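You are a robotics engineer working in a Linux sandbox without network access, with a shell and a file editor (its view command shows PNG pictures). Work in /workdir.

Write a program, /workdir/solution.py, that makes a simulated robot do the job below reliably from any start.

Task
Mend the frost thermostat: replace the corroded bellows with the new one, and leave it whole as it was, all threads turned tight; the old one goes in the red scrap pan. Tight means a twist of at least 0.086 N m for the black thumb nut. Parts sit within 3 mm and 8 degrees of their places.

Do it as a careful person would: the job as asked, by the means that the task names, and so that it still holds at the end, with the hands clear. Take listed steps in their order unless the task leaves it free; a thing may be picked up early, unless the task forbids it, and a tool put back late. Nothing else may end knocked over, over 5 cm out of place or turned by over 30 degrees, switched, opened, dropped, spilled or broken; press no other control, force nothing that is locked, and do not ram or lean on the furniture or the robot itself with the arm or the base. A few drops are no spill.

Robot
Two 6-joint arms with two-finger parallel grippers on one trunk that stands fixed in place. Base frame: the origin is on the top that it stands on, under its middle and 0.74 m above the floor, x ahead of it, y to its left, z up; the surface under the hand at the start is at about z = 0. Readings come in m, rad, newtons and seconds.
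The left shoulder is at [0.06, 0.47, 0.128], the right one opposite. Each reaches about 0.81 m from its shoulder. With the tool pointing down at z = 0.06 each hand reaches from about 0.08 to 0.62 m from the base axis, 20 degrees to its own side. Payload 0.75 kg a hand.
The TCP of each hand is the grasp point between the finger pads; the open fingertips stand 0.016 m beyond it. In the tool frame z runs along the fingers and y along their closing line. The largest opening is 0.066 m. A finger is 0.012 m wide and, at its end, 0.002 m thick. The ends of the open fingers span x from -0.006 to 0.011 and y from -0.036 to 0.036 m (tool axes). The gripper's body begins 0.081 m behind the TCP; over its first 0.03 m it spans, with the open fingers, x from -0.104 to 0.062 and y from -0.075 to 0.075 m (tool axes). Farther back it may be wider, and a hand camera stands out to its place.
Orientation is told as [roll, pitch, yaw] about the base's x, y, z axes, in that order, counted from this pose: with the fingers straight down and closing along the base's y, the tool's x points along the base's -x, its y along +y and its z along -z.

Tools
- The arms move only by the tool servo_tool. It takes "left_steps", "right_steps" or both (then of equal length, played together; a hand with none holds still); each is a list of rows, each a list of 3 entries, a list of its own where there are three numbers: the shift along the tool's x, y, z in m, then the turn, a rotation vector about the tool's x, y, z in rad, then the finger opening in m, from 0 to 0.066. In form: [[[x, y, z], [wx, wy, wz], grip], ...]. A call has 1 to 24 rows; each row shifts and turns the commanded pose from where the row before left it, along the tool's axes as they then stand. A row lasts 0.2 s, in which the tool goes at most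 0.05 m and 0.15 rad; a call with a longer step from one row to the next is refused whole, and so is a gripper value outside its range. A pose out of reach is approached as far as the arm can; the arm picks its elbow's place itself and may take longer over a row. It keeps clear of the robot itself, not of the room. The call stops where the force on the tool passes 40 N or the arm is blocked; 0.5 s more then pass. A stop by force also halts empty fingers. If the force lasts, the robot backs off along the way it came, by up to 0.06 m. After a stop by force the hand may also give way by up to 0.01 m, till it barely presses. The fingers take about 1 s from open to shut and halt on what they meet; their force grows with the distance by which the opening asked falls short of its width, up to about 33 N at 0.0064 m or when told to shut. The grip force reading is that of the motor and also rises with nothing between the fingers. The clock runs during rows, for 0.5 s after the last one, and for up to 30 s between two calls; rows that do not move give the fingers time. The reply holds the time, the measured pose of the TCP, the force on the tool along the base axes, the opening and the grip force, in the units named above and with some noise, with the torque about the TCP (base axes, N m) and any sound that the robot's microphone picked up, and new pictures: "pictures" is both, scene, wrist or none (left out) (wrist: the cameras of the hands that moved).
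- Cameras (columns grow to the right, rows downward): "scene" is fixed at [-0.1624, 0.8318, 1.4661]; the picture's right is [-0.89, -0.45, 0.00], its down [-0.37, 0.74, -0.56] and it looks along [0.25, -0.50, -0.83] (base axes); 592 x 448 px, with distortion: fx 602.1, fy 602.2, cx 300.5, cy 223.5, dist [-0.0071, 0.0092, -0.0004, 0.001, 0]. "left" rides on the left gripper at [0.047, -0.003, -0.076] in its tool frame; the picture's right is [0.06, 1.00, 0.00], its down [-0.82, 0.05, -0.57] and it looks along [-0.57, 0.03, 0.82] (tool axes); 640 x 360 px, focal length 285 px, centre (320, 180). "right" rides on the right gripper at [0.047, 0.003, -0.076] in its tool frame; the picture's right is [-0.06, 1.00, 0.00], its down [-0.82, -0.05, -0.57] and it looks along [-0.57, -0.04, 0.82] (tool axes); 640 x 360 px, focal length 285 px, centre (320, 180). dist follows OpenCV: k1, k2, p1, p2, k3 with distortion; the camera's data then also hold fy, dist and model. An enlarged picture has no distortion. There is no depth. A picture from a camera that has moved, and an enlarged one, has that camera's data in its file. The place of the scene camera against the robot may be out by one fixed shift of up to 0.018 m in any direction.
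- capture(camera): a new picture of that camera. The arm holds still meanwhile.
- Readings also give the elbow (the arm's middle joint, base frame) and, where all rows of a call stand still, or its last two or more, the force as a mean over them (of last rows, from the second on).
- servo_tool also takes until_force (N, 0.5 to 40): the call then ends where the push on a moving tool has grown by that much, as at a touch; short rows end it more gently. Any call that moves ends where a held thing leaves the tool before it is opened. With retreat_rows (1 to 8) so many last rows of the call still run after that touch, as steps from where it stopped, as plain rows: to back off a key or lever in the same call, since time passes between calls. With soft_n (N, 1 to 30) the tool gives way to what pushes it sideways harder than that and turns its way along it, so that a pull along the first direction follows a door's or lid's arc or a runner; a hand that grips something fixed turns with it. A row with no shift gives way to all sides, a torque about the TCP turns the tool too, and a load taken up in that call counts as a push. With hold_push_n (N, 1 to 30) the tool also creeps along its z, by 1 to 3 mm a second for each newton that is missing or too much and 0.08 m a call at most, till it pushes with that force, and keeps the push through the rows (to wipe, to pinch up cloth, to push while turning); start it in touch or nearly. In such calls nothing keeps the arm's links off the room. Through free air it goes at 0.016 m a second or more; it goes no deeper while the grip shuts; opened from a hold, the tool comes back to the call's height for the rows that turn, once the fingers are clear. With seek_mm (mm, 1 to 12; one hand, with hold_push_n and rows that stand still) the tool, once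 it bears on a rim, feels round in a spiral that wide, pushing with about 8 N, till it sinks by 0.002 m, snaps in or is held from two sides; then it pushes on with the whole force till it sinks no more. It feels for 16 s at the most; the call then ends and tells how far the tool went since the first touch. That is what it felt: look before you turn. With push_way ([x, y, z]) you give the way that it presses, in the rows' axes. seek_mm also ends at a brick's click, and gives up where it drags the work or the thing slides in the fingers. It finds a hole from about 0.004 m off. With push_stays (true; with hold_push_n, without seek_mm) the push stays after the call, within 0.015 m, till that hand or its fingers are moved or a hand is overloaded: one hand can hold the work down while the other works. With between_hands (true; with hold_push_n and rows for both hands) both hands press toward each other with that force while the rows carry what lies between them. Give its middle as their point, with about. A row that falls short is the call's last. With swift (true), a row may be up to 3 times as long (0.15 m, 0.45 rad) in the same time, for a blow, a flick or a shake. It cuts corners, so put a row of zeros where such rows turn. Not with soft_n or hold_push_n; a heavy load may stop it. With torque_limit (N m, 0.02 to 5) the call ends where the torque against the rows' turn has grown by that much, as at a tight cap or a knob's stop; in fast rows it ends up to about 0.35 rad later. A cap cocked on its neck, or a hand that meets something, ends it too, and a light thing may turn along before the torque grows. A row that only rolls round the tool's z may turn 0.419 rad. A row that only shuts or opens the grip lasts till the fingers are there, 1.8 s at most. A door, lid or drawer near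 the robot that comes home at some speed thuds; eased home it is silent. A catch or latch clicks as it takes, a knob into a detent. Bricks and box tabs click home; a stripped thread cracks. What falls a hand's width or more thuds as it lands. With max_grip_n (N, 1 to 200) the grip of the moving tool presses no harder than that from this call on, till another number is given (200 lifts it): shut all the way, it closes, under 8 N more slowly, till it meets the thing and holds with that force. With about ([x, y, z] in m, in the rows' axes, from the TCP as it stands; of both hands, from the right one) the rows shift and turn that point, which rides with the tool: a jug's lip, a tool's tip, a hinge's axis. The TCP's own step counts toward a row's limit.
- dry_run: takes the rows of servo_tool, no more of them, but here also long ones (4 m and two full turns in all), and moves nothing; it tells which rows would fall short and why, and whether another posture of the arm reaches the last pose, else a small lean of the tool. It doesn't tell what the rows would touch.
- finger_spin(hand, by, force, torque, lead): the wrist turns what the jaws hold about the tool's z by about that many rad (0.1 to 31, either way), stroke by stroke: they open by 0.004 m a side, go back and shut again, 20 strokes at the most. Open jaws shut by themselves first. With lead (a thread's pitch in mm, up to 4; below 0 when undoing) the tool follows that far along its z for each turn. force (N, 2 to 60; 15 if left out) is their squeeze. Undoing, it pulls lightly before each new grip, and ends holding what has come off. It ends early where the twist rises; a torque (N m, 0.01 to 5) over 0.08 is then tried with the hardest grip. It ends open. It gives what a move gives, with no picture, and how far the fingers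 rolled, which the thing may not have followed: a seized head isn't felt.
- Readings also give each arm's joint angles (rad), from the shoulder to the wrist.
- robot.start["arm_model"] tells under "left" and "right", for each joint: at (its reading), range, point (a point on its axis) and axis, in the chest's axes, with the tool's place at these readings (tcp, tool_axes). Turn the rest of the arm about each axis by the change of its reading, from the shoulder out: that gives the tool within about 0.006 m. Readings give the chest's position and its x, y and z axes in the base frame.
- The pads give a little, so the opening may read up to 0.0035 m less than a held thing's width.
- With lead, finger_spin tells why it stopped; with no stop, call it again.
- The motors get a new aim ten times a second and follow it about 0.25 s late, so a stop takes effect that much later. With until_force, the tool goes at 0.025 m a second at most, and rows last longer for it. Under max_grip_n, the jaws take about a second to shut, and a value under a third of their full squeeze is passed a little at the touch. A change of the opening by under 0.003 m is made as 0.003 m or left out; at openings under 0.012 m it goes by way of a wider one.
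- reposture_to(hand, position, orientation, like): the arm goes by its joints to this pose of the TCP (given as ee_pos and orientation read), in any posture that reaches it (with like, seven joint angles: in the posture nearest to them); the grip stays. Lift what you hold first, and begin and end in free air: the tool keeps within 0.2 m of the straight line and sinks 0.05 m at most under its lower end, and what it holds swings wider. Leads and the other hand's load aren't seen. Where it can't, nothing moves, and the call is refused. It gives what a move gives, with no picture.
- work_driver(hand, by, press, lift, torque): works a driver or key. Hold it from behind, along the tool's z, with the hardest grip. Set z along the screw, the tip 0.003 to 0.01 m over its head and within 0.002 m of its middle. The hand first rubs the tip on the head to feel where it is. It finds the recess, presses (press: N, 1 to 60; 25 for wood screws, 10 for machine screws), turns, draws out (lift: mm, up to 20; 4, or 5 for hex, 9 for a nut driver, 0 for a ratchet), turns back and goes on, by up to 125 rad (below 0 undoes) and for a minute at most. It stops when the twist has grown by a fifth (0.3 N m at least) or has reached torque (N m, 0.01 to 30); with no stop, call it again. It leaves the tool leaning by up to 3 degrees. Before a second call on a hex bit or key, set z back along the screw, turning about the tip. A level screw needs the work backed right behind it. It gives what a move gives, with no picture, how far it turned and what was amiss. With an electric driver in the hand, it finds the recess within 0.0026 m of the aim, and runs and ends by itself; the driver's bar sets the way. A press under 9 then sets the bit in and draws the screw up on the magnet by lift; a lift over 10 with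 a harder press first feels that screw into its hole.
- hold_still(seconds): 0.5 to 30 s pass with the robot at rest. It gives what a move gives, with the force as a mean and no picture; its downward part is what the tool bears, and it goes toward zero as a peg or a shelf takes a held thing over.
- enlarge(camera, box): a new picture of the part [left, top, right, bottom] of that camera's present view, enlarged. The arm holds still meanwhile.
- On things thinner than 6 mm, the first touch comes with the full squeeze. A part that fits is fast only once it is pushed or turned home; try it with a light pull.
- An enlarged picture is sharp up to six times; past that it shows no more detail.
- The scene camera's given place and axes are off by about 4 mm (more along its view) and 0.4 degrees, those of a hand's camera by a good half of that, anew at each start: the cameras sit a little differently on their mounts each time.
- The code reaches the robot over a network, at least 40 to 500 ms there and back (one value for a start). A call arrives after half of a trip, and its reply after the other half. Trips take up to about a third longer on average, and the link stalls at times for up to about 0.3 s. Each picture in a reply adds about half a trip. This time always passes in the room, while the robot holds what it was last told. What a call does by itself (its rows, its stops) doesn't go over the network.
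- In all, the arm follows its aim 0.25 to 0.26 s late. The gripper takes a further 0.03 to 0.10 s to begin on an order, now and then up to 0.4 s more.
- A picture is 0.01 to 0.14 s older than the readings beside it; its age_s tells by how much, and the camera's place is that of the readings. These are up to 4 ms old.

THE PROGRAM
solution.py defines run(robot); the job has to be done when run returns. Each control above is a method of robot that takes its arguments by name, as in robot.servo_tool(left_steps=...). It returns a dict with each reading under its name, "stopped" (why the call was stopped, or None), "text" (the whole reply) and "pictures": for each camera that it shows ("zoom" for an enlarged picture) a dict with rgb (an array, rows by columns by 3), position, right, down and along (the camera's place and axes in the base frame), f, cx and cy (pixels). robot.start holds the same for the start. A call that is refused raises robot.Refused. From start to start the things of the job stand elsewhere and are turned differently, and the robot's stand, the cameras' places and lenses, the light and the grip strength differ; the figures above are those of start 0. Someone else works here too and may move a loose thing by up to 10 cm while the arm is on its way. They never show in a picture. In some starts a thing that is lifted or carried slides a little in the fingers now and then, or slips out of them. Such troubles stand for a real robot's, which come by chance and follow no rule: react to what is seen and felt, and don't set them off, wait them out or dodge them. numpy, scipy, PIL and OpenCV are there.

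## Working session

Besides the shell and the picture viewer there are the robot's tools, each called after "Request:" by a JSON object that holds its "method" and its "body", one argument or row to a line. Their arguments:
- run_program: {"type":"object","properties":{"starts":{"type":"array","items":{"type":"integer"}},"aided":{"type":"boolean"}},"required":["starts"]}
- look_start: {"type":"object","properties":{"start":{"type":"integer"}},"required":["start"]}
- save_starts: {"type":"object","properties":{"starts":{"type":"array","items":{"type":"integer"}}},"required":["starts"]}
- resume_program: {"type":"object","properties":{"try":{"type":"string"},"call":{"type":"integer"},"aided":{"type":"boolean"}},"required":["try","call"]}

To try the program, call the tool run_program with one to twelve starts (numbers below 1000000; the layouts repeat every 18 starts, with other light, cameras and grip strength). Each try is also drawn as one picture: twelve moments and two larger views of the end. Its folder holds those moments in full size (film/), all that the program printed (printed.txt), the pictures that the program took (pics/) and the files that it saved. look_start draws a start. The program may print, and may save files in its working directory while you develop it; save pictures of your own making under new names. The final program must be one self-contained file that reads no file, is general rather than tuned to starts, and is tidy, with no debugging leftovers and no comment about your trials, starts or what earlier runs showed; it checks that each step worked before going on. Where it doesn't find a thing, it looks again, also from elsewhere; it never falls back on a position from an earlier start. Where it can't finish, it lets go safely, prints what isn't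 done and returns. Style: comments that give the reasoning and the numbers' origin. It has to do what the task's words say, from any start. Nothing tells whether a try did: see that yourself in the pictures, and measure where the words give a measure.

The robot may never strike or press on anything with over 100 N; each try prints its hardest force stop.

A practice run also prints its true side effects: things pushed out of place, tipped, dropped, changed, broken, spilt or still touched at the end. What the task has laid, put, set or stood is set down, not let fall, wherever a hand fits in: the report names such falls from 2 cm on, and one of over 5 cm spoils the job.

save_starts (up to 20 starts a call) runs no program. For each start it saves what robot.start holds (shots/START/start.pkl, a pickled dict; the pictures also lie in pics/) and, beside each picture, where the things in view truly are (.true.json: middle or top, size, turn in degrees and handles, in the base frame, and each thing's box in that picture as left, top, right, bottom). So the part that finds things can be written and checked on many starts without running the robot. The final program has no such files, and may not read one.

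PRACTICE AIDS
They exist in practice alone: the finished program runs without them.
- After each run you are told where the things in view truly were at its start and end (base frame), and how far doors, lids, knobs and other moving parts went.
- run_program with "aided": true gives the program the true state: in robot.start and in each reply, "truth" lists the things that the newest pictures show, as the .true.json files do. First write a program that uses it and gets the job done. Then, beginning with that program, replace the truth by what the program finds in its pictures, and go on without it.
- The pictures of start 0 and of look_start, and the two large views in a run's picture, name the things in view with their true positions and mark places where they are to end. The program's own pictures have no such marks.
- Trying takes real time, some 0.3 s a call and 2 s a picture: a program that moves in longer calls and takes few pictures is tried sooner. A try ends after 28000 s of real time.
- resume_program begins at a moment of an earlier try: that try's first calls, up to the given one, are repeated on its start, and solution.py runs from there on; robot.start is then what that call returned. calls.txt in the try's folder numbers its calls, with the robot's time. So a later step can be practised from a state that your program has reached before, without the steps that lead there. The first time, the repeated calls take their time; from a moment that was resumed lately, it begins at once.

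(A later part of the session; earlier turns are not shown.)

```bash
cd /workdir && cat src/40_plan.py src/45_dial.py
```

```text
# ---------------------------------------------------------------- where a hand can go

def hand_turn(azimuth, tilt):
    """The camera looks towards azimuth; a positive tilt points the fingers that way too."""
    return rot([0, 0, azimuth]) @ rot([0, -tilt, 0]) @ FINGERS_DOWN


class Grip:
    """How a part is taken by two sides: the fingertips end `low` mm above its origin and come from `rise` mm higher.

    A part that has toppled is taken from wherever the hand can come, with the pads `middle` mm above its origin.
    """

    def __init__(self, width, low, rise, force, azimuths=range(0, 360, 15), tilts=(0, 12, 24, 36, -12), places=(0,), pad=2.5, middle=None):
        self.width, self.rise, self.force, self.poses, self.steep = width * MM, rise, force, [], []
        self.opening, self.give, self.centre = min((width + 15) * MM, OPEN), 0.0, 0.0
        for azimuth in azimuths:
            for tilt in tilts:
                for x in places:
                    R = hand_turn(azimuth * DEG, tilt * DEG)
                    place = [x, 0, 0] - R @ [pad, 0, 11]
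                    place[2] = low - min(R[2] @ [corner, 0, TIP] for corner in TIP_X)
                    # An upright hand in the middle of the part holds it best.
                    self.poses.append(((tilt / 30) ** 2 + ((x - places[0]) / 15) ** 2, pose(R, place * MM)))
            for tilt in (*range(52, 181, 13), *range(-52, -180, -13)) if middle else ():
                R = hand_turn(azimuth * DEG, tilt * DEG)
                self.steep.append((3 + abs(tilt) / 8, pose(R, ([0, 0, middle] - R @ [3, 0, TIP - 1.5 - width / 5 * abs(R[2, 0])]) * MM)))

    def by_faces(self, centre, turns=range(0, 360, 15)):
        """Turn it into a grip for a part that lies on its side: across its thickness, whose middle is `centre` mm above its origin."""
        self.centre = centre * MM
        self.poses = [(cost, flat(0, 0, turn * DEG, self.centre) @ pose(rot([np.pi / 2, 0, 0])) @ G) for turn in turns for cost, G in self.poses]
        return self

    @cached_property
    def narrow(self):
        """The same for a part that lies close to something: barely open, also off its middle or higher up, and with less margin."""
        grip = copy(self)
        grip.opening, grip.give = self.width + 6 * MM, 4 * MM
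        grip.poses, grip.steep = ([(cost + abs(x) / 4 + back / 4, G @ shift(x, 0, -back)) for cost, G in poses for x in (0, 3, -3) for back in backs]
                                  for poses, backs in ((self.poses, (0, self.width / MM / 6)), (self.steep, (0,))))
        return grip


class Planner(World):
    def __init__(self, robot, things):
        super().__init__(robot, things)
        for arm in self.arms:
            # An idle hand waits beside its own foot, higher than anything on the table. From there it can look all round.
            x, y, _ = arm.kin.points[1]
            arm.lookouts = [arm.reach(pose(hand_turn(-np.sign(y) * azimuth * DEG, tilt * DEG), (x + 0.14, y - np.sign(y) * 0.13, 0.33)))
                            for azimuth, tilt in ((75, 15), (80, 36), (30, 30), (80, -5), (125, 25))]
            arm.rest = arm.lookouts[0]
            arm.resting = spheres(arm, arm.rest, OPEN)
        self.under_hands = [arm.T[:2, 3] for arm in self.arms]

    def gaps(self, arm, angles, opening, loaded=False, planning=False):
        """The arm's least gap at any of these angles: to the table, to the other arm and to each thing, less their margins.

        A plan may count on the other arm going to rest first, unless that holds something.
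        """
        balls = [spheres(arm, q, opening) for q in angles]
        for thing in self.things:
            if loaded and thing.root is arm:
                skin = apply(inv(arm.T) @ thing.T, thing.skin)
                balls += [np.c_[apply(arm.kin.forward(q + arm.offset), skin), np.zeros(len(skin))] for q in angles]
        balls = np.vstack(balls)
        centres, radii = balls[:, :3], balls[:, 3]
        other = arm.other.resting if planning and arm.other.opening > 0 else spheres(arm.other, arm.other.q, arm.other.width)
        gaps = [(centres[:, 2] - radii).min(), apart(balls, other)]
        for thing in self.things:
            local = apply(inv(thing.T), centres)
            near = (np.linalg.norm(local, axis=1) - radii < thing.extent + 0.04) & (thing.root is not arm)
            gaps.append(min((solid.distance(local[near]) - radii[near]).min(initial=1) for solid in thing.solids) - thing.margin
                        if near.any() else 1)
        return np.array(gaps)

    def strain(self, arm, T, opening, rise, give=0.0):
        """How awkward it is to come down on pose T from `rise` mm above: about 0 to 3, or inf if it cannot be done."""
        angles = [arm.reach(raised(T, rise)) if T[2, 2] < -0.65 else None]
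        angles += [None if angles[0] is None else arm.reach(T)]
        if angles[1] is None or abs(angles[0][5] - angles[1][5]) > 1:
            return np.inf
        gaps = self.gaps(arm, angles + [np.mean(angles, 0)], opening, planning=True)
        if (gaps + np.minimum([0, 0] + [thing.margin for thing in self.things], give)).min() < 0:
            return np.inf
        stretch, q = norm(arm.kin.to_wrist(raised(T, rise))), angles[1]
        return (0.7 * (np.maximum(1 - gaps / (15 * MM), 0) ** 2).sum() + (max(stretch - 0.5, 0) / 0.1) ** 3
                + np.log1p((T[2, 1] / 0.15) ** 2) + 0.3 * q[3] ** 2 + (q[5] / 3) ** 4 + 0.03 * q[5] ** 2 + 2 * max(0.9 - q[4], 0))

    def holds(self, thing, grip, arms=None):
        """The workable ways to take a thing where it is, best first, as (cost, arm, hand pose on the thing)."""
        poses = grip.poses + (grip.steep if tilt_of(thing.T) > 20 * DEG else [])
        ways = [(cost + self.strain(arm, thing.T @ G, grip.opening, grip.rise, grip.give), arm, G)
                for arm in arms or self.arms for cost, G in poses]
        return sorted((way for way in ways if way[0] < np.inf), key=lambda way: way[0])

    def two_holds(self, lower, upper, grip, pull, spare):
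        """The best way to hold the lower thing with one hand and then bring the other down on the upper: cost, arm and both poses.

        The hands are to pull the lower thing up against the upper with `pull` newtons. For that the soft joints must
        aim centimetres beyond, and the robot takes no aims at which its hands would meet: these should keep `spare` apart.
        """
        def stages(arm, T, width, force):
            q = arm.reach(T)
            return [spheres(arm, q, width)] + [spheres(arm, arm.loaded(q, [0, 0, part * force]), width) for part in (0.3, 0.65, 1)]

        best = (np.inf, None, None, None)
        for arm in self.arms:
            seconds = [(cost, G, np.vstack([spheres(second, second.reach(raised(upper.T @ G, mm)), grip.opening) for mm in (0, grip.rise)]),
                        stages(second, upper.T @ G, grip.width, -pull)) for cost, second, G in self.holds(upper, grip, [arm.other])]
            for first_cost, _, H in self.holds(lower, lower.grip, [arm]):
                first = stages(arm, lower.T @ H, lower.grip.width, pull)
                for cost, G, coming, second in seconds:
                    room = apart(coming, first[0]) if first_cost + cost < best[0] else 0
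                    if room > 0:
                        lack = max(spare - min(map(apart, first, second)), 0)
                        cost += first_cost + 3 * max(1 - room / (12 * MM), 0) ** 2 + (lack / (10 * MM)) ** 2
                        best = min(best, (cost, arm, H, G), key=lambda way: way[0])
        return best

    def roll_range(self, arm, T, opening):
        """The longest clear stretch of the last joint's turn (clockwise) with the hand upright at T, as its two ends."""
        q = arm.reach(T)
        best, run = [], []
        for roll in np.linspace(*(arm.kin.limits[5] + [0.25, -0.25]), 35) if q is not None else ():
            clear = self.gaps(arm, [np.r_[q[:5], arm.kin.roll_sign * roll]], opening, planning=True).min() >= 0
            run = run + [roll] if clear else []
            best = max(best, run, key=len)
        return (best[0], best[-1]) if best else (0.0, 0.0)

    def best_goal(self, arm, grip, G, goals):
        """The cost and the pose of the best of these goals for a thing that is held by G."""
        return min(((self.strain(arm, goal @ G, grip.opening, grip.rise), goal) for goal in goals), key=lambda way: way[0])

    def room_at(self, thing, T):
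        """The gap that a thing would leave to the others if it stood on the table at T."""
        points = apply(T, thing.skin[::1 + len(thing.skin) // 60] * [1, 1, 0] + [0, 0, 5 * MM])
        return min((solid.distance(apply(inv(other.T), points)).min() - other.margin for other in self.things
                    if other.root not in self.arms and other not in self.family(thing)
                    and norm(other.T[:2, 3] - T[:2, 3]) < other.extent + thing.size + 0.05 for solid in other.solids), default=1)

    def free_spots(self, thing, near, room):
        """Places on the bare table for a thing, nearest first, with room for fingers round it."""
        # It is certain that there is table only under the hands at the start, under what stands on it, and between these.
        feet = [apply(other.T, other.skin)[:, :2] for other in self.things if other.parent is None]
        hull = cv2.convexHull(np.float32(np.vstack(feet + self.under_hands + [arm.kin.points[1, :2] + 0.07 * CUBE[:, :2] for arm in self.arms])))
        line = np.arange(-0.36, 0.361, 0.015)
        spots = np.stack(np.meshgrid(line, line), -1).reshape(-1, 2)
        for spot in spots[np.argsort(np.hypot(*spots.T))] + near:
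            if (cv2.pointPolygonTest(hull, tuple(spot), True) > 0.25 * thing.size
                    and all(norm(spot - arm.kin.points[1, :2]) > 0.14 + thing.size / 2 for arm in self.arms)):
                for turn in (0,) if thing.is_round else (0, 45, -45, 90, -90):
                    T = flat(*spot, yaw_of(thing.T) + turn * DEG)
                    if self.room_at(thing, T) > room:
                        yield T

    def route(self, arm, goal):
        """Angles that lead up, across and down to the goal angles, as low as is clear: what slips then falls least."""
        def at_level(q, level):
            T = arm.kin.forward(q + arm.offset)
            T[2, 3] = max(T[2, 3], level)
            way = arm.kin.to_wrist(T)
            T[:2, 3] -= way[:2] * max(0, 1 - np.sqrt(max(STRETCH ** 2 - way[2] ** 2, 0)) / norm(way[:2]))
            return arm.angles_for(T, q)

        def gaps(*stations):
            angles = [q for a, b in zip(stations, stations[1:])
                      for q in np.linspace(a, b, 2 + int((np.abs(b - a) * [30, 30, 25, 12, 12, 7]).max()))]
            return self.gaps(arm, angles, max(arm.width, arm.opening), True)

        # Margins already cover the tall things; over the rest keep room for the sag of the arm.
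        tight = np.minimum(np.minimum(gaps(arm.q, arm.q), gaps(goal, goal)), 0) - 1 * MM
        roomy = np.where([0, 1] + [thing.margin > 5 * MM for thing in self.things], tight, 13 * MM)

        def over(start, end, detour):
            for level in (0, 0.05, 0.07, 0.09, 0.11, 0.135, 0.16, 0.2, 0.25, 0.32):
                a, b = at_level(start, level), at_level(end, level)
                if (gaps(arm.q, start, a) >= tight).all() and (gaps(b, end, goal) >= tight).all():
                    middles = [[], [np.r_[a[:5], b[5]]], [np.r_[b[:5], a[5]]]]
                    if detour:
                        middles = [[np.r_[(part * arm.rest + (1 - part) * q)[:5], roll] for q in (a, b)]
                                   for part in (0.25, 0.6, 1.0) for roll in ((a[5] + b[5]) / 2, a[5], b[5])]
                    yield from ([start, a, *middle, b, end] for middle in middles if (gaps(a, *middle, b) >= roomy).all())

        def sidesteps(q):
            """Where something hangs over the hand, it has to go sideways first; its own side is the likeliest."""
            T = arm.kin.forward(q + arm.offset)
            home = -arm.kin.to_wrist(T) * [1, 1, 0]
            return [arm.angles_for(pose(None, rot([0, 0, turn * DEG]) @ home * 0.07 / norm(home) + [0, 0, 8 * MM]) @ T, q)
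                    for turn in (0, 50, -50, 100, -100)]

        ends = [(arm.q, goal)] + [pair for a, b in zip(sidesteps(arm.q), sidesteps(goal)) for pair in ((a, goal), (arm.q, b), (a, b))]
        for start, end in ends:
            for detour in (False, True):
                for stations in over(start, end, detour):
                    return [q for q, before in zip(stations, [arm.q] + stations) if min(norm(q - before), norm(q - goal)) > 0.02] + [goal]
        raise Trouble("there is no clear way for the %s arm" % arm.name)

    def viewpoints(self, arm, point, distance):
        """Angles from which the hand's camera has the point well in view, beyond the fingers; best first."""
        views = []
        for tilt in (0, 20, 40):
            for azimuth in range(0, 360, 30):
                R = hand_turn(azimuth * DEG, tilt * DEG)
                T = pose(R, point - R @ (arm.camera.local[:3, 3] + distance * rot([0, -16 * DEG, 0])[:, 2]))
                views.append((self.strain(arm, T, OPEN, 1) + tilt / 30, T))
        return [(cost, T) for cost, T in sorted(views, key=lambda view: view[0]) if cost < np.inf]


# ---------------------------------------------------------------- the knob's setting

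class Dial:
    """The figures on the knob's skirt, unrolled to a row for each radius and a column for each degree.

    The knob fits on any way round and turns a little in each grip; the figures tell how far it has turned.
    """

    SKIRT = np.array([[(radius * np.cos(turn), radius * np.sin(turn), 2.2) for turn in np.arange(360) * DEG]
                      for radius in np.linspace(16.5, 21, 10)]) * MM

    def __init__(self):
        self.total, self.weight = np.zeros((2, *self.SKIRT.shape[:2]))
        self.reach = 29      # degrees; under half the figures' spacing, as long as the knob has not been lost

    def unroll(self, picture, knob, things):
        """How much lighter than its surroundings each point of the skirt is, and how many pixels a mm shows there."""
        C = inv(picture.camera.T)
        seen = apply(C @ knob.T, self.SKIRT)
        at = picture.pixels(seen)
        depth = cast([(thing.solids, C @ thing.T) for thing in things], picture.rays(at.reshape(-1, 2)))[0].reshape(at.shape[:2])
        visible = minimum_filter(picture.shows(at) & (depth > seen[..., 2] - 1 * MM) & (seen[..., 2] > 0), (3, 9), mode=("nearest", "wrap"))
        light = cv2.remap(picture.tone[..., 0], np.float32(at), None, cv2.INTER_LINEAR)
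        return white_tophat(light, (1, 29), mode="wrap"), visible * picture.f * MM / np.linalg.norm(seen, axis=-1)

    def learn(self, *view):
        marks, sharpness = self.unroll(*view)
        self.total, self.weight = self.total + marks * sharpness ** 3, self.weight + sharpness ** 3

    def read(self, *view):
        """By what angle the knob is turned from how it was thought to be; 0 if the picture does not tell."""
        marks, sharpness = self.unroll(*view)
        known, turns, fits = self.total / (self.weight + 1e-9), np.arange(-self.reach, self.reach), []
        for turn in turns:
            both = (sharpness > 1) & (np.roll(self.weight, turn, 1) > 0)
            a, b = marks[both], np.roll(known, turn, 1)[both]
            # Few points can agree by chance, and a small turn is likelier than a large one.
            fits.append(np.corrcoef(a, b)[0, 1] * len(a) / (len(a) + 100) - 0.06 * min(abs(turn) / 40, 1) if len(a) > 300 else 0)
        print("   dial", turns[np.argmax(fits)], "%.2f" % max(fits), "%.2f" % max(f for f, t in zip(fits, turns) if abs(wrap(t - turns[np.argmax(fits)], 360)) > 15), int((sharpness > 1).sum()))  # DEV
        return turns[np.argmax(fits)] * DEG if max(fits) > 0.45 else 0.0
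```

```bash
cd /workdir && cat src/50_skills.py
```

```text
# ---------------------------------------------------------------- looking, taking and putting

LEAN = 40 * DEG          # a hand that leans further than this when it puts something down comes too near the table


class Worker(Planner):
    def __init__(self, robot, things):
        super().__init__(robot, things)
        self.lost, self.tries = [], 0

    def load(self, arm):
        return next((thing for thing in self.all_things if thing.parent is arm), None)

    def stand(self, thing, doubt, height=0.0):
        """Take a thing to stand upright under where it was last known."""
        self.put(thing, None, flat(*thing.T[:2, 3], yaw_of(thing.T), height), STANDING + doubt)

    def miss(self, thing):
        """Note that a thing has to be searched for. Returns the trouble to raise."""
        self.lost += [thing] * (thing not in self.lost)
        return Trouble("the %s is not where it was" % thing.name)

    def check_hold(self, arm):
        thing = self.load(arm)
        if thing and arm.width < arm.hold.width - 4 * MM:
            self.stand(thing, spread(20, 0, 0, 20))
            raise self.miss(thing)

    def travel(self, arm, angles, opening=None):
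        if angles is None:
            raise Trouble("the %s arm cannot reach that far" % arm.name)
        opening = arm.opening if opening is None else opening
        if self.gaps(arm, [arm.q], opening).min() > 0:       # or else the fingers would strike something, and must wait
            arm.opening = opening
        for _ in range(3):
            stopped = arm.stride(*self.route(arm, angles), speed=0.12 if self.load(arm) else 0.2, dwell=2)
            self.check_hold(arm)
            if not stopped:
                if np.abs(arm.q - angles).max() < 3 * DEG:
                    arm.opening = opening
                    return
                arm.resync()
        raise Trouble("the %s arm is held up on its way" % arm.name)

    def retire(self, arm):
        if arm.opening > 0 and np.abs(arm.q - arm.rest).max() > 4 * DEG:
            self.travel(arm, arm.rest)

    def rise(self, arm, mm, speed=0.03):
        start = arm.T
        arm.stride(*[arm.angles_for(raised(start, part)) for part in np.linspace(0, mm, 2 + int(abs(mm) / 25))[1:]], speed=speed, dwell=2)
        self.check_hold(arm)

    # ---- looking

    def play_of(self, thing):
        A = adjoint(inv(thing.local) @ PADS)
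        return A @ PLAY @ A.T

    def look(self, arm, thing):
        """Look at a thing with all that it is part of, and at what the hand holds."""
        picture, root, load = self.picture(arm.camera), thing.root, self.load(arm)
        for other in self.things:
            if other.parent is None and other.loose:
                self.loosen(other, level(other.T, spread(0.3, 0, 0, 0.3)))
        if load:
            self.loosen(load, 0.2 * self.play_of(load))
            self.confirm(picture, load, 40 * self.play_of(load), 0.5)
        if root is not self.landmark:
            self.observe(picture, self.family(self.landmark), 0.65)
        if root is not arm and not self.confirm(picture, root, level(root.T, spread(6, 0, 0, 5))):
            raise self.miss(root)
        return picture

    def confirm(self, picture, thing, slack, need=0.6):
        """Does the picture fit with the thing being where it was thought to be, or within slack of that?"""
        if self.observe(picture, self.family(thing), unseen=0.8):
            return True
        self.loosen(thing, slack)
        # A jolt may have cocked the loose parts on it.
        return (self.observe(picture, self.family(thing), need, unseen=0.8)
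                or thing is self.landmark and self.observe(picture, [thing], 0.75))

    def bring_camera(self, point, distance):
        """Move the empty hand that can do so best to where it sees a point. Returns that arm, if there is one."""
        views = [(cost, arm, T) for arm in self.arms if arm.opening > 0 for cost, T in self.viewpoints(arm, point, distance)[:2]]
        for _, arm, T in sorted(views, key=lambda view: view[0]):
            with suppress(Trouble):
                self.retire(arm.other)
                self.travel(arm, arm.reach(T), OPEN)
                return arm
        return None

    def search(self, thing, centre, radii, fallen=False):
        """Look for a thing from where the cameras are and then from other places, in ever wider circles."""
        def cameras(radius):
            yield min((arm.camera for arm in self.arms), key=lambda camera: norm(camera.T[:2, 3] - centre))
            for ring in (0, 0.6 * radius):
                for bearing in np.arange(0, 2 * np.pi, np.pi / 3) if ring else (0,):
                    arm = self.bring_camera(np.r_[centre + ring * np.array([np.cos(bearing), np.sin(bearing)]), 0], 0.26)
                    if arm:
                        yield arm.camera
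                yield self.scene
        return any(self.locate(thing, [self.picture(camera)], centre, radius, fallen, enlarge=True)
                   for radius in radii for camera in cameras(radius))

    def find_again(self, thing):
        """What was moved by someone else lies within 10 cm; what has fallen may have rolled further."""
        return self.search(thing, thing.T[:2, 3], (0.14, 0.3), fallen=True)

    def review(self):
        """See whether each loose thing is still where it was."""
        for thing in self.things:
            arm = thing.parent is None and thing.loose and thing.margin < 5 * MM and self.bring_camera(thing.T[:3, 3], 0.24)
            if arm and not self.confirm(self.picture(arm.camera), thing, level(thing.T, spread(6, 0, 0, 5))):
                self.miss(thing)

    # ---- taking

    def hover(self, arm, thing, G, grip):
        """Bring the open hand over the place where it will hold a thing."""
        self.retire(arm.other)
        for _ in range(4):
            self.travel(arm, arm.reach(raised(thing.T @ G, grip.rise)), grip.opening)
            self.look(arm, thing)
            off = gap(arm.T, raised(thing.T @ G, grip.rise))
            print("   hover", off[:3] / MM, off[3:] / DEG, arm.ease / DEG)  # DEV
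            if norm(off[:3]) < 6 * MM and norm(off[3:]) < 3 * DEG:
                return

    def reach_round(self, arm, thing, G, grip):
        self.hover(arm, thing, G, grip)
        arm.settle(raised(thing.T @ G, grip.rise), 1.2, 2)
        arm.stride(*[arm.angles_for(raised(thing.T @ G, mm)) for mm in (grip.rise / 2, 2)], speed=0.04)
        arm.settle(thing.T @ G, 0.8, 3, free=False)

    def shut_on(self, arm, thing, grip):
        arm.hold = grip
        arm.grip(0, max_grip_n=grip.force)
        self.loosen(thing.root, spread(0.7, 0, 0, 1))
        print("   shut", thing.name, "%.4f" % arm.width)  # DEV
        if abs(arm.width - grip.width) > 3 * MM:
            trouble = self.miss(thing.root)
            raise self.miss(thing) if thing.is_round and arm.width < 8 * MM else trouble     # a small part may have fallen off

    def leave(self, arm):
        """Stop pressing, open the hand, and draw it up and off unless the other one is in the way."""
        arm.push([0, 0, -2])
        arm.opening = arm.hold.opening
        if arm.hold.centre:      # a finger may lie under the part, and would tip it over again
            arm.stride(arm.angles_for(arm.T @ shift(z=-20)), speed=0.03)
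        if self.gaps(arm, [arm.angles_for(raised(arm.T, arm.hold.rise))], arm.opening)[1] > -8 * MM:
            self.rise(arm, arm.hold.rise, 0.06)
        else:
            arm.push([0, 0, 0])

    def take(self, arm, thing):
        """From now on the thing rides with the hand; the fingers have centred it and set it square between them."""
        held = inv(arm.T) @ thing.T
        closing = held[1, :3]
        square = closing * [1, 1, 0] / norm(closing[:2]) if thing.is_round and not arm.hold.centre else np.round(closing)
        held[:3, :3], held[1, 3] = held[:3, :3] @ rot(np.cross(square, closing)), -square[2] * arm.hold.centre
        self.put(thing, arm, held, RIGID)
        self.lost = [other for other in self.lost if other is not thing]
        self.loosen(thing, 2 * self.play_of(thing))

    def choose_hold(self, thing, grip, goals=()):
        """The arm and the hand's pose that suit a thing best where it is, and one of the goals too if that can be."""
        ways = self.holds(thing, grip)
        best = (np.inf, *ways[0][1:]) if ways else (np.inf, None, None)
        for cost, arm, G in ways if goals else ():
            if cost < best[0] - 0.3:
                best = min(best, (cost + self.best_goal(arm, grip, G, goals)[0], arm, G), key=lambda way: way[0])
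        return best[1:]

    def grasp(self, thing, goals=()):
        for grip in () if thing in self.lost else thing.grips + [grip.narrow for grip in thing.grips]:
            arm, G = self.choose_hold(thing, grip, goals)
            if arm:
                self.reach_round(arm, thing, G, grip)
                self.shut_on(arm, thing, grip)
                return arm
        self.miss(thing)
        raise Hidden("no hand can get at the %s" % thing.name)

    def pick(self, thing, goals=()):
        arm = self.grasp(thing, goals)
        height = thing.clear if thing.T[2, 3] > 8 * MM else 15
        self.take(arm, thing)
        self.rise(arm, height)

    def fetch(self, thing, goals):
        """Get a thing into a hand that can take it to one of the goals. Returns that arm and that goal."""
        for _ in range(4):
            if thing.parent not in self.arms:
                self.pick(thing, goals)
            arm = thing.parent
            cost, goal = self.best_goal(arm, arm.hold, inv(thing.local), goals)
            if cost < np.inf:
                return arm, goal
            self.park(arm, goal[:2, 3])      # for the other hand, or for another hold
        raise Trouble("no hand can take the %s to its place" % thing.name)

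    # ---- putting down

    def set_down(self, arm, goal, floor=0.0):
        """Stand the held thing on the table or in a tray. The hand aims a little too low; the soft joints give."""
        thing = self.load(arm)
        self.travel(arm, arm.reach(raised(goal @ inv(thing.local), 18)))
        self.look(arm, thing)
        arm.stride(*[arm.angles_for(raised(goal @ inv(thing.local), mm)) for mm in (6, -5)], speed=0.025, free=False)
        self.check_hold(arm)
        print("     lower ->", (inv(goal) @ thing.T)[:3, 3] / MM, rotvec((inv(goal) @ thing.T)[:3, :3]) / DEG, "F", arm.force)  # DEV
        if (thing.T - goal)[2, 3] > 6 * MM and self.tries < 2:
            self.rise(arm, 15)
            raise Trouble("something is in the way of the %s" % thing.name)
        self.stand(thing, spread(2, 1, 0, 2), floor)
        self.leave(arm)
        if tilt_of(goal) < 5 * DEG:
            self.look(arm, thing)
        elif not self.find_again(thing):
            raise self.miss(thing)

    def turns(self, thing, goal, step=30):
        return [goal @ flat(0, 0, turn * DEG) for turn in range(0, 360, step if thing.is_round else 360)]

    def parking(self, arm, thing, near):
        """A free spot close by where this hand can put the thing down.

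        What was picked up lying is put down as upright as the hand allows, and then rights itself or is taken anew.
        """
        G = inv(thing.local)
        pointing = -G[:3, 2]
        axis, tilt = np.cross(pointing, [0, 0, 1]), np.arccos(np.clip(pointing[2], -1, 1))
        rest = thing.resting(rot(axis / norm(axis) * (tilt - LEAN))) if tilt > LEAN + 9 * DEG else np.eye(4)
        tips = apply(rest @ G, np.vstack([finger(side, arm.hold.opening) for side in (-1, 1)]))
        rest = raised(rest, max(1 - tips[:, 2].min() / MM, 0))
        for room in (30 * MM, 12 * MM):
            best = (np.inf, None)
            for spot in self.free_spots(thing, near, room):
                distance = norm(spot[:2, 3] - near) / 0.04
                if distance > best[0] - 0.3 - 3 * bool(arm.hold.centre):
                    break
                if norm(arm.kin.to_wrist(raised(spot @ rest @ G, arm.hold.rise))) < STRETCH + 0.15 * thing.is_round * np.sin(min(tilt, LEAN)):
                    cost, goal = self.best_goal(arm, arm.hold, G, [T @ rest for T in self.turns(thing, spot, 90)])
                    best = min(best, (cost + distance, goal), key=lambda way: way[0])
            if best[0] < np.inf:
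                return best[1]
        raise Trouble("there is no room to put down the %s" % thing.name)

    def park(self, arm, near):
        self.set_down(arm, self.parking(arm, self.load(arm), near))

    # ---- when something goes wrong

    def attempt(self, step):
        """Do a step. Each one goes on from whatever state it finds, so after trouble it is simply begun again."""
        troubles = []
        while len(troubles) < 8 and sum(isinstance(trouble, Hidden) for trouble in troubles) < 2:
            self.tries = len(troubles)
            try:
                if troubles:
                    self.recover()
                return step()
            except (Trouble, self.robot.Refused, ValueError) as trouble:
                print("   TROUBLE", trouble if isinstance(trouble, Trouble) else traceback.format_exc())  # DEV
                troubles.append(trouble if isinstance(trouble, Trouble) else Trouble(trouble))
        raise troubles[-1]

    def let_go(self):
        """Find out what the hands still hold, and open those that carry nothing."""
        reply = self.robot.hold_still(seconds=1.5)      # for fingers to shut and for what fell to come to rest
        for arm in self.arms:
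            arm.read(reply)
            with suppress(Trouble):
                self.check_hold(arm)
        for arm in sorted(self.arms, key=lambda arm: -arm.T[2, 3]):
            if arm.opening == 0 and not self.load(arm):
                self.leave(arm)
                if arm.other.opening == 0 and not self.load(arm.other):
                    self.retire(arm)

    def recover(self):
        self.let_go()
        if self.tries > 1 and not self.lost:
            self.review()
        self.lost = [thing for thing in self.lost if not self.find_again(thing)]

    def stand_down(self):
        """Put down whatever is held and take the hands out of the way."""
        if any(arm.opening == 0 for arm in self.arms):
            self.let_go()
        for arm in self.arms:
            if self.load(arm):
                self.park(arm, arm.T[:2, 3])
        for arm in sorted(self.arms, key=lambda arm: -arm.T[2, 3]):
            self.retire(arm)
```

```bash
cd /workdir && sed -n 1,290p src/60_job.py
```

```text
# ---------------------------------------------------------------- the job

TURN = 2 * np.pi
FLAT = TURN / 8          # the nut grips like an octagon, whose corners lie along the plate when it is tight
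# The widths are what the fingers read on each part. The hollow bellows is held lightly, the rest with the full squeeze.
BELLOWS_GRIPS = [Grip(36.8, 7, 45, 15, middle=13), Grip(12.5, 9, 30, 15, (0, 180), (0,)).by_faces(12.5)]
BRIDGE_GRIPS = [Grip(23.2, 8.5, 35, 200, (90, 270), (0, 12, 24, -12), middle=15.5),
                Grip(7, -2, 30, 200, (0, 180), (0, 20, -20), (24, -24)).by_faces(4, (0, 180))]
NUT_GRIPS = [Grip(14.2, 3, 30, 200, range(0, 360, 45), (0,), pad=0, middle=4.8), Grip(8.7, -2, 25, 200, (0, 180), (0,)).by_faces(5)]
COVER_GRIPS = [Grip(55.3, 25, 62, 200, (0, 180), (0, 15, 30, 45, -15, -30), (6, -6, 18, -18, 30, 42))]
KNOB_GRIPS = [Grip(31, 5, 30, 200, tilts=(0, 12, 24, 36, 46, -12, -24), middle=11), Grip(18, 2, 35, 200, (0, 180), (0,)).by_faces(9.5)]
PLATE_GRIPS = [Grip(55.3, 2.5, 45, 200, (0, 180), (0, 15, 30, -15, -30), (-10, 10, 30, -30))]
SPINDLE_GRIP = Grip(4.6, 28.3, 25, 200, tilts=(0, 15, 30, 45, -15, -30))


class Job(Worker):
    def __init__(self, robot):
        on_its_side, upside_down = [(0, 90, 0)], [(0, 180, 0)]
        self.plate = Thing("thermostat", PLATE, PLATE_GRIPS, look_alike=180)
        self.old, self.new = (Thing(name, solids, BELLOWS_GRIPS, clear=42, is_round=True, home=shift(AXIS, 0, 11), topples=topples)
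                              for name, solids, topples in (("corroded bellows", OLD_BELLOWS, on_its_side),
                                                            ("new bellows", NEW_BELLOWS, on_its_side + upside_down)))
        self.bridge = Thing("bridge", BRIDGE, BRIDGE_GRIPS, clear=24, look_alike=180, home=shift(AXIS, 0, 33), topples=[(90, 0, 0), (109, 0, 0)])
        self.nuts = [Thing("thumb nut", NUT, NUT_GRIPS, clear=16, is_round=True, home=shift(x, 0, 41) @ flat(0, 0, FLAT / 2), topples=on_its_side)
                     for x in STUDS]
        self.cover = Thing("cover", COVER, COVER_GRIPS, clear=66, look_alike=180, home=shift(0, 0, 10))
        self.knob = Thing("knob", KNOB, KNOB_GRIPS, clear=20, is_round=True, home=shift(AXIS, 0, 58), topples=[(0, 111, 0)] + upside_down)
        self.tray, self.pan = Thing("spares tray", SPARES_TRAY, margin=4, look_alike=90), Thing("scrap pan", SCRAP_PAN, margin=4, look_alike=90)
        self.leaflet, card = Thing("leaflet", PROP, margin=15), Thing("card", CARD, margin=15)
        foot, post = Thing("post's foot", POST_FOOT, margin=10), Thing("post", POST, margin=10)
        parts = [self.old, self.bridge, self.cover, self.knob, *self.nuts]
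        super().__init__(robot, [self.plate, *parts, self.new, self.tray, self.pan, self.leaflet, card, foot, post])
        for part in parts:
            self.put(part, self.plate, part.home, FITTED)
        self.put(card, self.leaflet, CARD_PLACE, RIGID)
        self.put(foot, None, np.eye(4), RIGID)
        self.put(post, foot, POST_PLACE, RIGID)
        foot.loose = False
        self.turns_up = {nut: 0.0 for nut in self.nuts}      # from tight
        self.snapped = []                                    # the push fits that have been pressed home again
        self.origin = self.bench = None                      # where the thermostat belongs, and where it is worked on
        self.dial = Dial()

    # ---- finding the things

    def survey(self):
        for arm in self.arms:
            # Back along its own length the arm meets nothing, wherever the things stand.
            arm.stride(np.r_[arm.q[0], arm.rest[1:5], arm.q[5]], arm.rest, speed=0.15)
        wanted, scene, evidence = (self.plate, self.tray, self.pan), self.picture(self.scene), 0
        for station in range(len(self.arms[0].lookouts)):
            for arm in self.arms if station else ():
                arm.stride(arm.lookouts[station])
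            pictures = [scene] + [self.picture(arm.camera) for arm in self.arms]
            for thing in wanted:
                if thing.local is not None or self.locate(thing, pictures[station > 0:], np.array([0.15, 0]), 0.55):
                    for picture in pictures[station > 0:]:
                        self.observe(picture, self.family(thing), 0.72)
            evidence = self.find_leaflet(pictures, evidence)
            if all(thing.local is not None for thing in wanted):
                break
        for thing in wanted:
            if thing.local is None and not self.search(thing, np.array([0.2, 0]), (0.35,)):
                raise Trouble("the %s is not to be found" % thing.name)

    def find_leaflet(self, pictures, evidence):
        def faces_robot(places):
            return np.cos(np.arctan2(places[:, 1], places[:, 0] - 0.1) - places[:, 2] - np.pi / 2) > 0.6

        fit, T = self.candidates(self.leaflet, pictures, np.array([0.15, 0]), 0.7, allowed=faces_robot)[0]
        if fit > max(evidence, 0.4):
            self.put(self.leaflet, None, T, STANDING + spread(15, 0, 0, 3))
            for picture in pictures:
                self.observe(picture, self.family(self.leaflet))
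        return max(fit, evidence)

    def circle(self, arm):
        """Look at the thermostat from three unlike sides, and yield each picture."""
        def novelty(T):
            return min((norm(gap(S, T)[3:]) + 3 * norm((S - T)[:3, 2]) for S in seen), default=0)

        self.retire(arm.other)
        seen = []
        for _ in range(3):
            views = self.viewpoints(arm, apply(self.plate.T, [0, 0, 0.05]), 0.19)
            if views:
                seen.append(min(views, key=lambda view: view[0] - novelty(view[1]))[1])
                self.travel(arm, arm.reach(seen[-1]), OPEN)
                yield self.look(arm, self.plate)

    def inspect(self):
        """See the things from close by. Views from unlike sides show how each camera and each joint is off."""
        for arm in self.arms:
            list(self.circle(arm))
        self.origin = self.bench = self.plate.T
        arm = self.bring_camera(self.tray.T[:3, 3], 0.24)
        if arm:
            self.look(arm, self.tray)
        if not self.search(self.new, self.tray.T[:2, 3], (0.08, 0.2)):
            raise Trouble("the %s is not to be found" % self.new.name)

    def look(self, arm, thing):
        """Any look that has the knob in it also serves to learn its setting, or later to read it."""
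        picture, knob = super().look(arm, thing), self.knob
        if knob.parent is thing.root is self.plate and not self.snapped:
            self.dial.learn(picture, knob, self.things)
        elif knob.parent is arm or knob.parent is None and thing is knob:
            knob.local = knob.local @ flat(0, 0, self.dial.read(picture, knob, self.things))
        return picture

    def is_home(self, part):
        """A nut cannot lie that near its stud without being on it, if only on the tip."""
        off = inv(self.plate.T @ part.home) @ part.T
        aside, up, tilt = (6, 11, 20) if part in self.nuts else (2.5, 3.5, 5)
        return (norm(off[:2, 3]) < aside * MM and -3 * MM < off[2, 3] < up * MM and tilt_of(off) < tilt * DEG
                and (part.is_round or abs(yaw_of(off)) < 5 * DEG))

    def fit_on(self, part):
        """From now on the part rides with the plate, turned as it is."""
        turn = yaw_of(inv(self.plate.T @ part.home) @ part.T) * part.is_round
        height = np.clip(self.turns_up.get(part, 0), 0, THREAD) * PITCH
        self.put(part, self.plate, part.home @ flat(0, 0, turn, height), FITTED)

    def find_again(self, thing):
        before, was_on = thing.T, thing.parent is self.plate
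        found = super().find_again(thing)
        self.dial.reach = 180 if thing is self.knob else self.dial.reach
        if found and thing is self.plate and self.origin is not None:
            # The hands can only have swung it about a stud. If neither has stayed, someone has given it a new place.
            if min(norm(((thing.T - before) @ nut.home)[:2, 3]) for nut in self.nuts) > 25 * MM:
                self.origin, self.bench = (thing.T @ inv(before) @ T for T in (self.origin, self.bench))
        elif found and thing.home is not None and self.is_home(thing):
            if thing in self.nuts and not was_on:
                self.turns_up[thing] = THREAD
            self.fit_on(thing)
        return found

    # ---- moving the whole thermostat

    def supposing(self, T, cost):
        """What cost() would be with the thermostat standing at T."""
        before, self.plate.local = self.plate.local, T
        try:
            return cost() if self.room_at(self.plate, T) > 5 * MM else np.inf
        finally:
            self.plate.local = before

    def slide(self, goal):
        """Slide the thermostat to a goal, by its cover if that is on. Tells if a hand could do that."""
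        part = self.cover if self.cover.parent is self.plate else self.plate
        grip = part.grip
        ways = [(cost + self.supposing(goal, lambda: self.strain(arm, part.T @ G, grip.opening, grip.rise)), arm, G)
                for cost, arm, G in self.holds(part, grip)]
        cost, arm, G = min(ways, key=lambda way: way[0], default=(np.inf, None, None))
        if cost == np.inf:
            return False
        self.reach_round(arm, part, G, grip)
        self.shut_on(arm, part, grip)
        start, step = arm.T, gap(arm.T, goal @ inv(self.plate.T) @ arm.T)
        held = inv(start) @ self.plate.T
        arm.stride(*[arm.angles_for(raised(moved(start, part * step), mm)) for part, mm in ((0.3, 1), (0.7, 1), (1, -1))], speed=0.03, free=False)
        self.plate.local = arm.T @ held
        self.stand(self.plate, spread(3, 0, 0, 2))
        self.leave(arm)
        self.look(arm, self.plate)
        return True

    def with_room(self, plan, limit):
        """The outcome of plan(), which begins with its cost. If that is over the limit, a place close by may suit better."""
        outcome = plan()
        for distance in (35, 80) if outcome[0] > limit else ():
            places = [flat(*(self.origin[:2, 3] + rot([0, 0, turn * FLAT])[:2, 0] * distance * MM), yaw_of(self.origin)) for turn in range(8)]
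            cost, place = min(((self.supposing(T, lambda: plan()[0]), T) for T in places + [self.origin]), key=lambda way: way[0])
            if cost < outcome[0] - 3 and self.slide(place):
                self.bench, outcome = place, plan()
            if outcome[0] < np.inf:
                break
        return outcome

    def put_back(self):
        """The work may have moved the thermostat; more than a little of that is undone."""
        for _ in range(3):
            off = inv(self.origin) @ self.plate.T
            if norm(off[:2, 3]) < 20 * MM and abs(yaw_of(off)) < 12 * DEG:
                return
            step = gap(self.plate.T, self.origin)
            if not any(self.slide(moved(self.plate.T, part * step)) for part in (1, 0.6, 0.3)):
                raise Trouble("the %s cannot be moved back" % self.plate.name)

    # ---- pulling off the push fits

    def hold_cover_and(self, thing, grip, pull):
        """One hand on the cover and the other on a part above it. Returns the arms in that order."""
        def plan():
            cost, *holds = self.two_holds(self.cover, thing, grip, pull, 5 * MM * min(self.tries, 3))
            return cost + sum(self.remoteness(nut) for nut in self.nuts), *holds

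        cost, first, H, G = self.with_room(plan, 12)
        if cost == np.inf:
            raise Trouble("two hands cannot get at the %s" % self.plate.name)
        for arm, part, hold, its_grip in ((first, self.cover, H, self.cover.grip), (first.other, thing, G, grip)):
            self.reach_round(arm, part, hold, its_grip)
            self.shut_on(arm, part, its_grip)
        return first, first.other

    def pull_off(self, arm, thing):
        """The thermostat stands loose, so the other hand presses down a little harder than this one pulls."""
        holder = arm.other
        self.take(arm, thing)
        angles, holder_angles, start, arm.heard, holder.heard = arm.q, holder.q, (arm.T - holder.T)[2, 3], "", ""
        for force in range(6, 31, 4):        # friction adds some 7 N to the reading, and at 40 N the robot stops
            stopped = holder.push([0, 0, -min(force + 4, 25)], holder_angles) or arm.push([0, 0, force], angles)
            print("   pull", force, arm.force, holder.force, ((arm.T - holder.T)[2, 3] - start) / MM, arm.width, holder.width)  # DEV
            free = "pop" in arm.heard + holder.heard or (arm.T - holder.T)[2, 3] - start > 2.5 * MM
            if free or stopped:
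                break
        arm.push([0, 0, 0])
        holder.push([0, 0, 0])
        if not free:
            self.fit_on(thing)
            raise Trouble("the %s does not come off" % thing.name)

    def take_off_knob(self):
        if self.knob.parent is self.plate:
            holder, arm = self.hold_cover_and(self.knob, self.knob.grip, -18)
            self.pull_off(arm, self.knob)
            self.rise(arm, self.knob.clear)
            self.lay_aside(self.knob)
            self.retire(arm)
            self.leave(holder)
        self.lay_aside(self.knob)

    def take_off_cover(self):
        if self.cover.parent is self.plate:
            arm, holder = self.hold_cover_and(self.bridge, SPINDLE_GRIP, 18)
            self.pull_off(arm, self.cover)
            self.leave(holder)
            self.retire(holder)
            self.rise(arm, self.cover.clear - self.above(self.cover))
        self.lay_aside(self.cover)

    def lay_aside(self, thing):
        """Bring a part to the bare table, from its place or from wherever it has fallen."""
        if thing.parent not in self.arms and (thing in self.lost or self.room_at(thing, flat(*thing.T[:2, 3], yaw_of(thing.T))) < 3 * MM):
            self.pick(thing)
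        if thing.parent in self.arms:
            self.park(thing.parent, thing.T[:2, 3])

    # ---- threads

    def remoteness(self, nut):
        """A cost for a nut that even the nearer arm has to stretch for; a nearly straight arm steers badly."""
        return (max(min(norm(arm.kin.to_wrist(nut.T @ nut.grip.poses[0][1])) for arm in self.arms) - 0.545, 0) / 0.01) ** 2

    def strokes(self, nut):
        """The arm that can best turn a nut, and between which angles of its last joint."""
        def way(arm):
            cost, G = min(((self.strain(arm, nut.T @ G, nut.grip.opening, nut.grip.rise), G) for _, G in nut.grip.poses), key=lambda way: way[0])
            low, high = self.roll_range(arm, nut.T @ G, nut.grip.opening)
            return cost + self.remoteness(nut) / 2 + (6 / (high - low - FLAT / 2) if high - low > FLAT else np.inf), arm, low, high

        cost, *best = self.with_room(lambda: min(map(way, self.arms), key=lambda way: way[0]), 20)
        if cost == np.inf:
            raise Trouble("there is no room to turn the %s" % nut.name)
        return best

    def grip_nut(self, arm, nut, start, end):
        """Shut the fingers on two flats of a nut, for a stroke of the last joint from about start towards end."""
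        holds = [(arm.kin.roll_sign * q[5], G) for _, G in nut.grip.poses for q in [arm.reach(nut.T @ G)] if q is not None]
        holds = sorted((hold for hold in holds if -0.02 < (hold[0] - start) / (end - start) < 1), key=lambda hold: abs(hold[0] - start))
        if not holds:
            raise Trouble("no hand can get at the %s" % nut.name)
        roll, G = holds[0]
        if arm.opening > 0:
            self.hover(arm, nut, holds[:5][-1][1], nut.grip)     # a look from the other side shows where the hand's own axis is
            self.reach_round(arm, nut, G, nut.grip)
        else:
            # The press has slid the fingertips down to the bridge. They must not sink beside it when they open.
            arm.push([0, 0, 2])
            arm.opening = 25 * MM
            arm.nudge(nut.T @ flat(0, 0, yaw_of(inv(nut.T) @ arm.T) + np.pi) @ nut.grip.poses[0][1])
            arm.roll(roll - arm.roll_angle, 0.4)
            self.look(arm, nut)
            arm.settle(nut.T @ G, 0.5, 4)
        self.shut_on(arm, nut, nut.grip)

    def twist(self, arm, nut, angle, press, **options):
        """One stroke, clockwise if positive. Tells if it was stopped by the torque.
```

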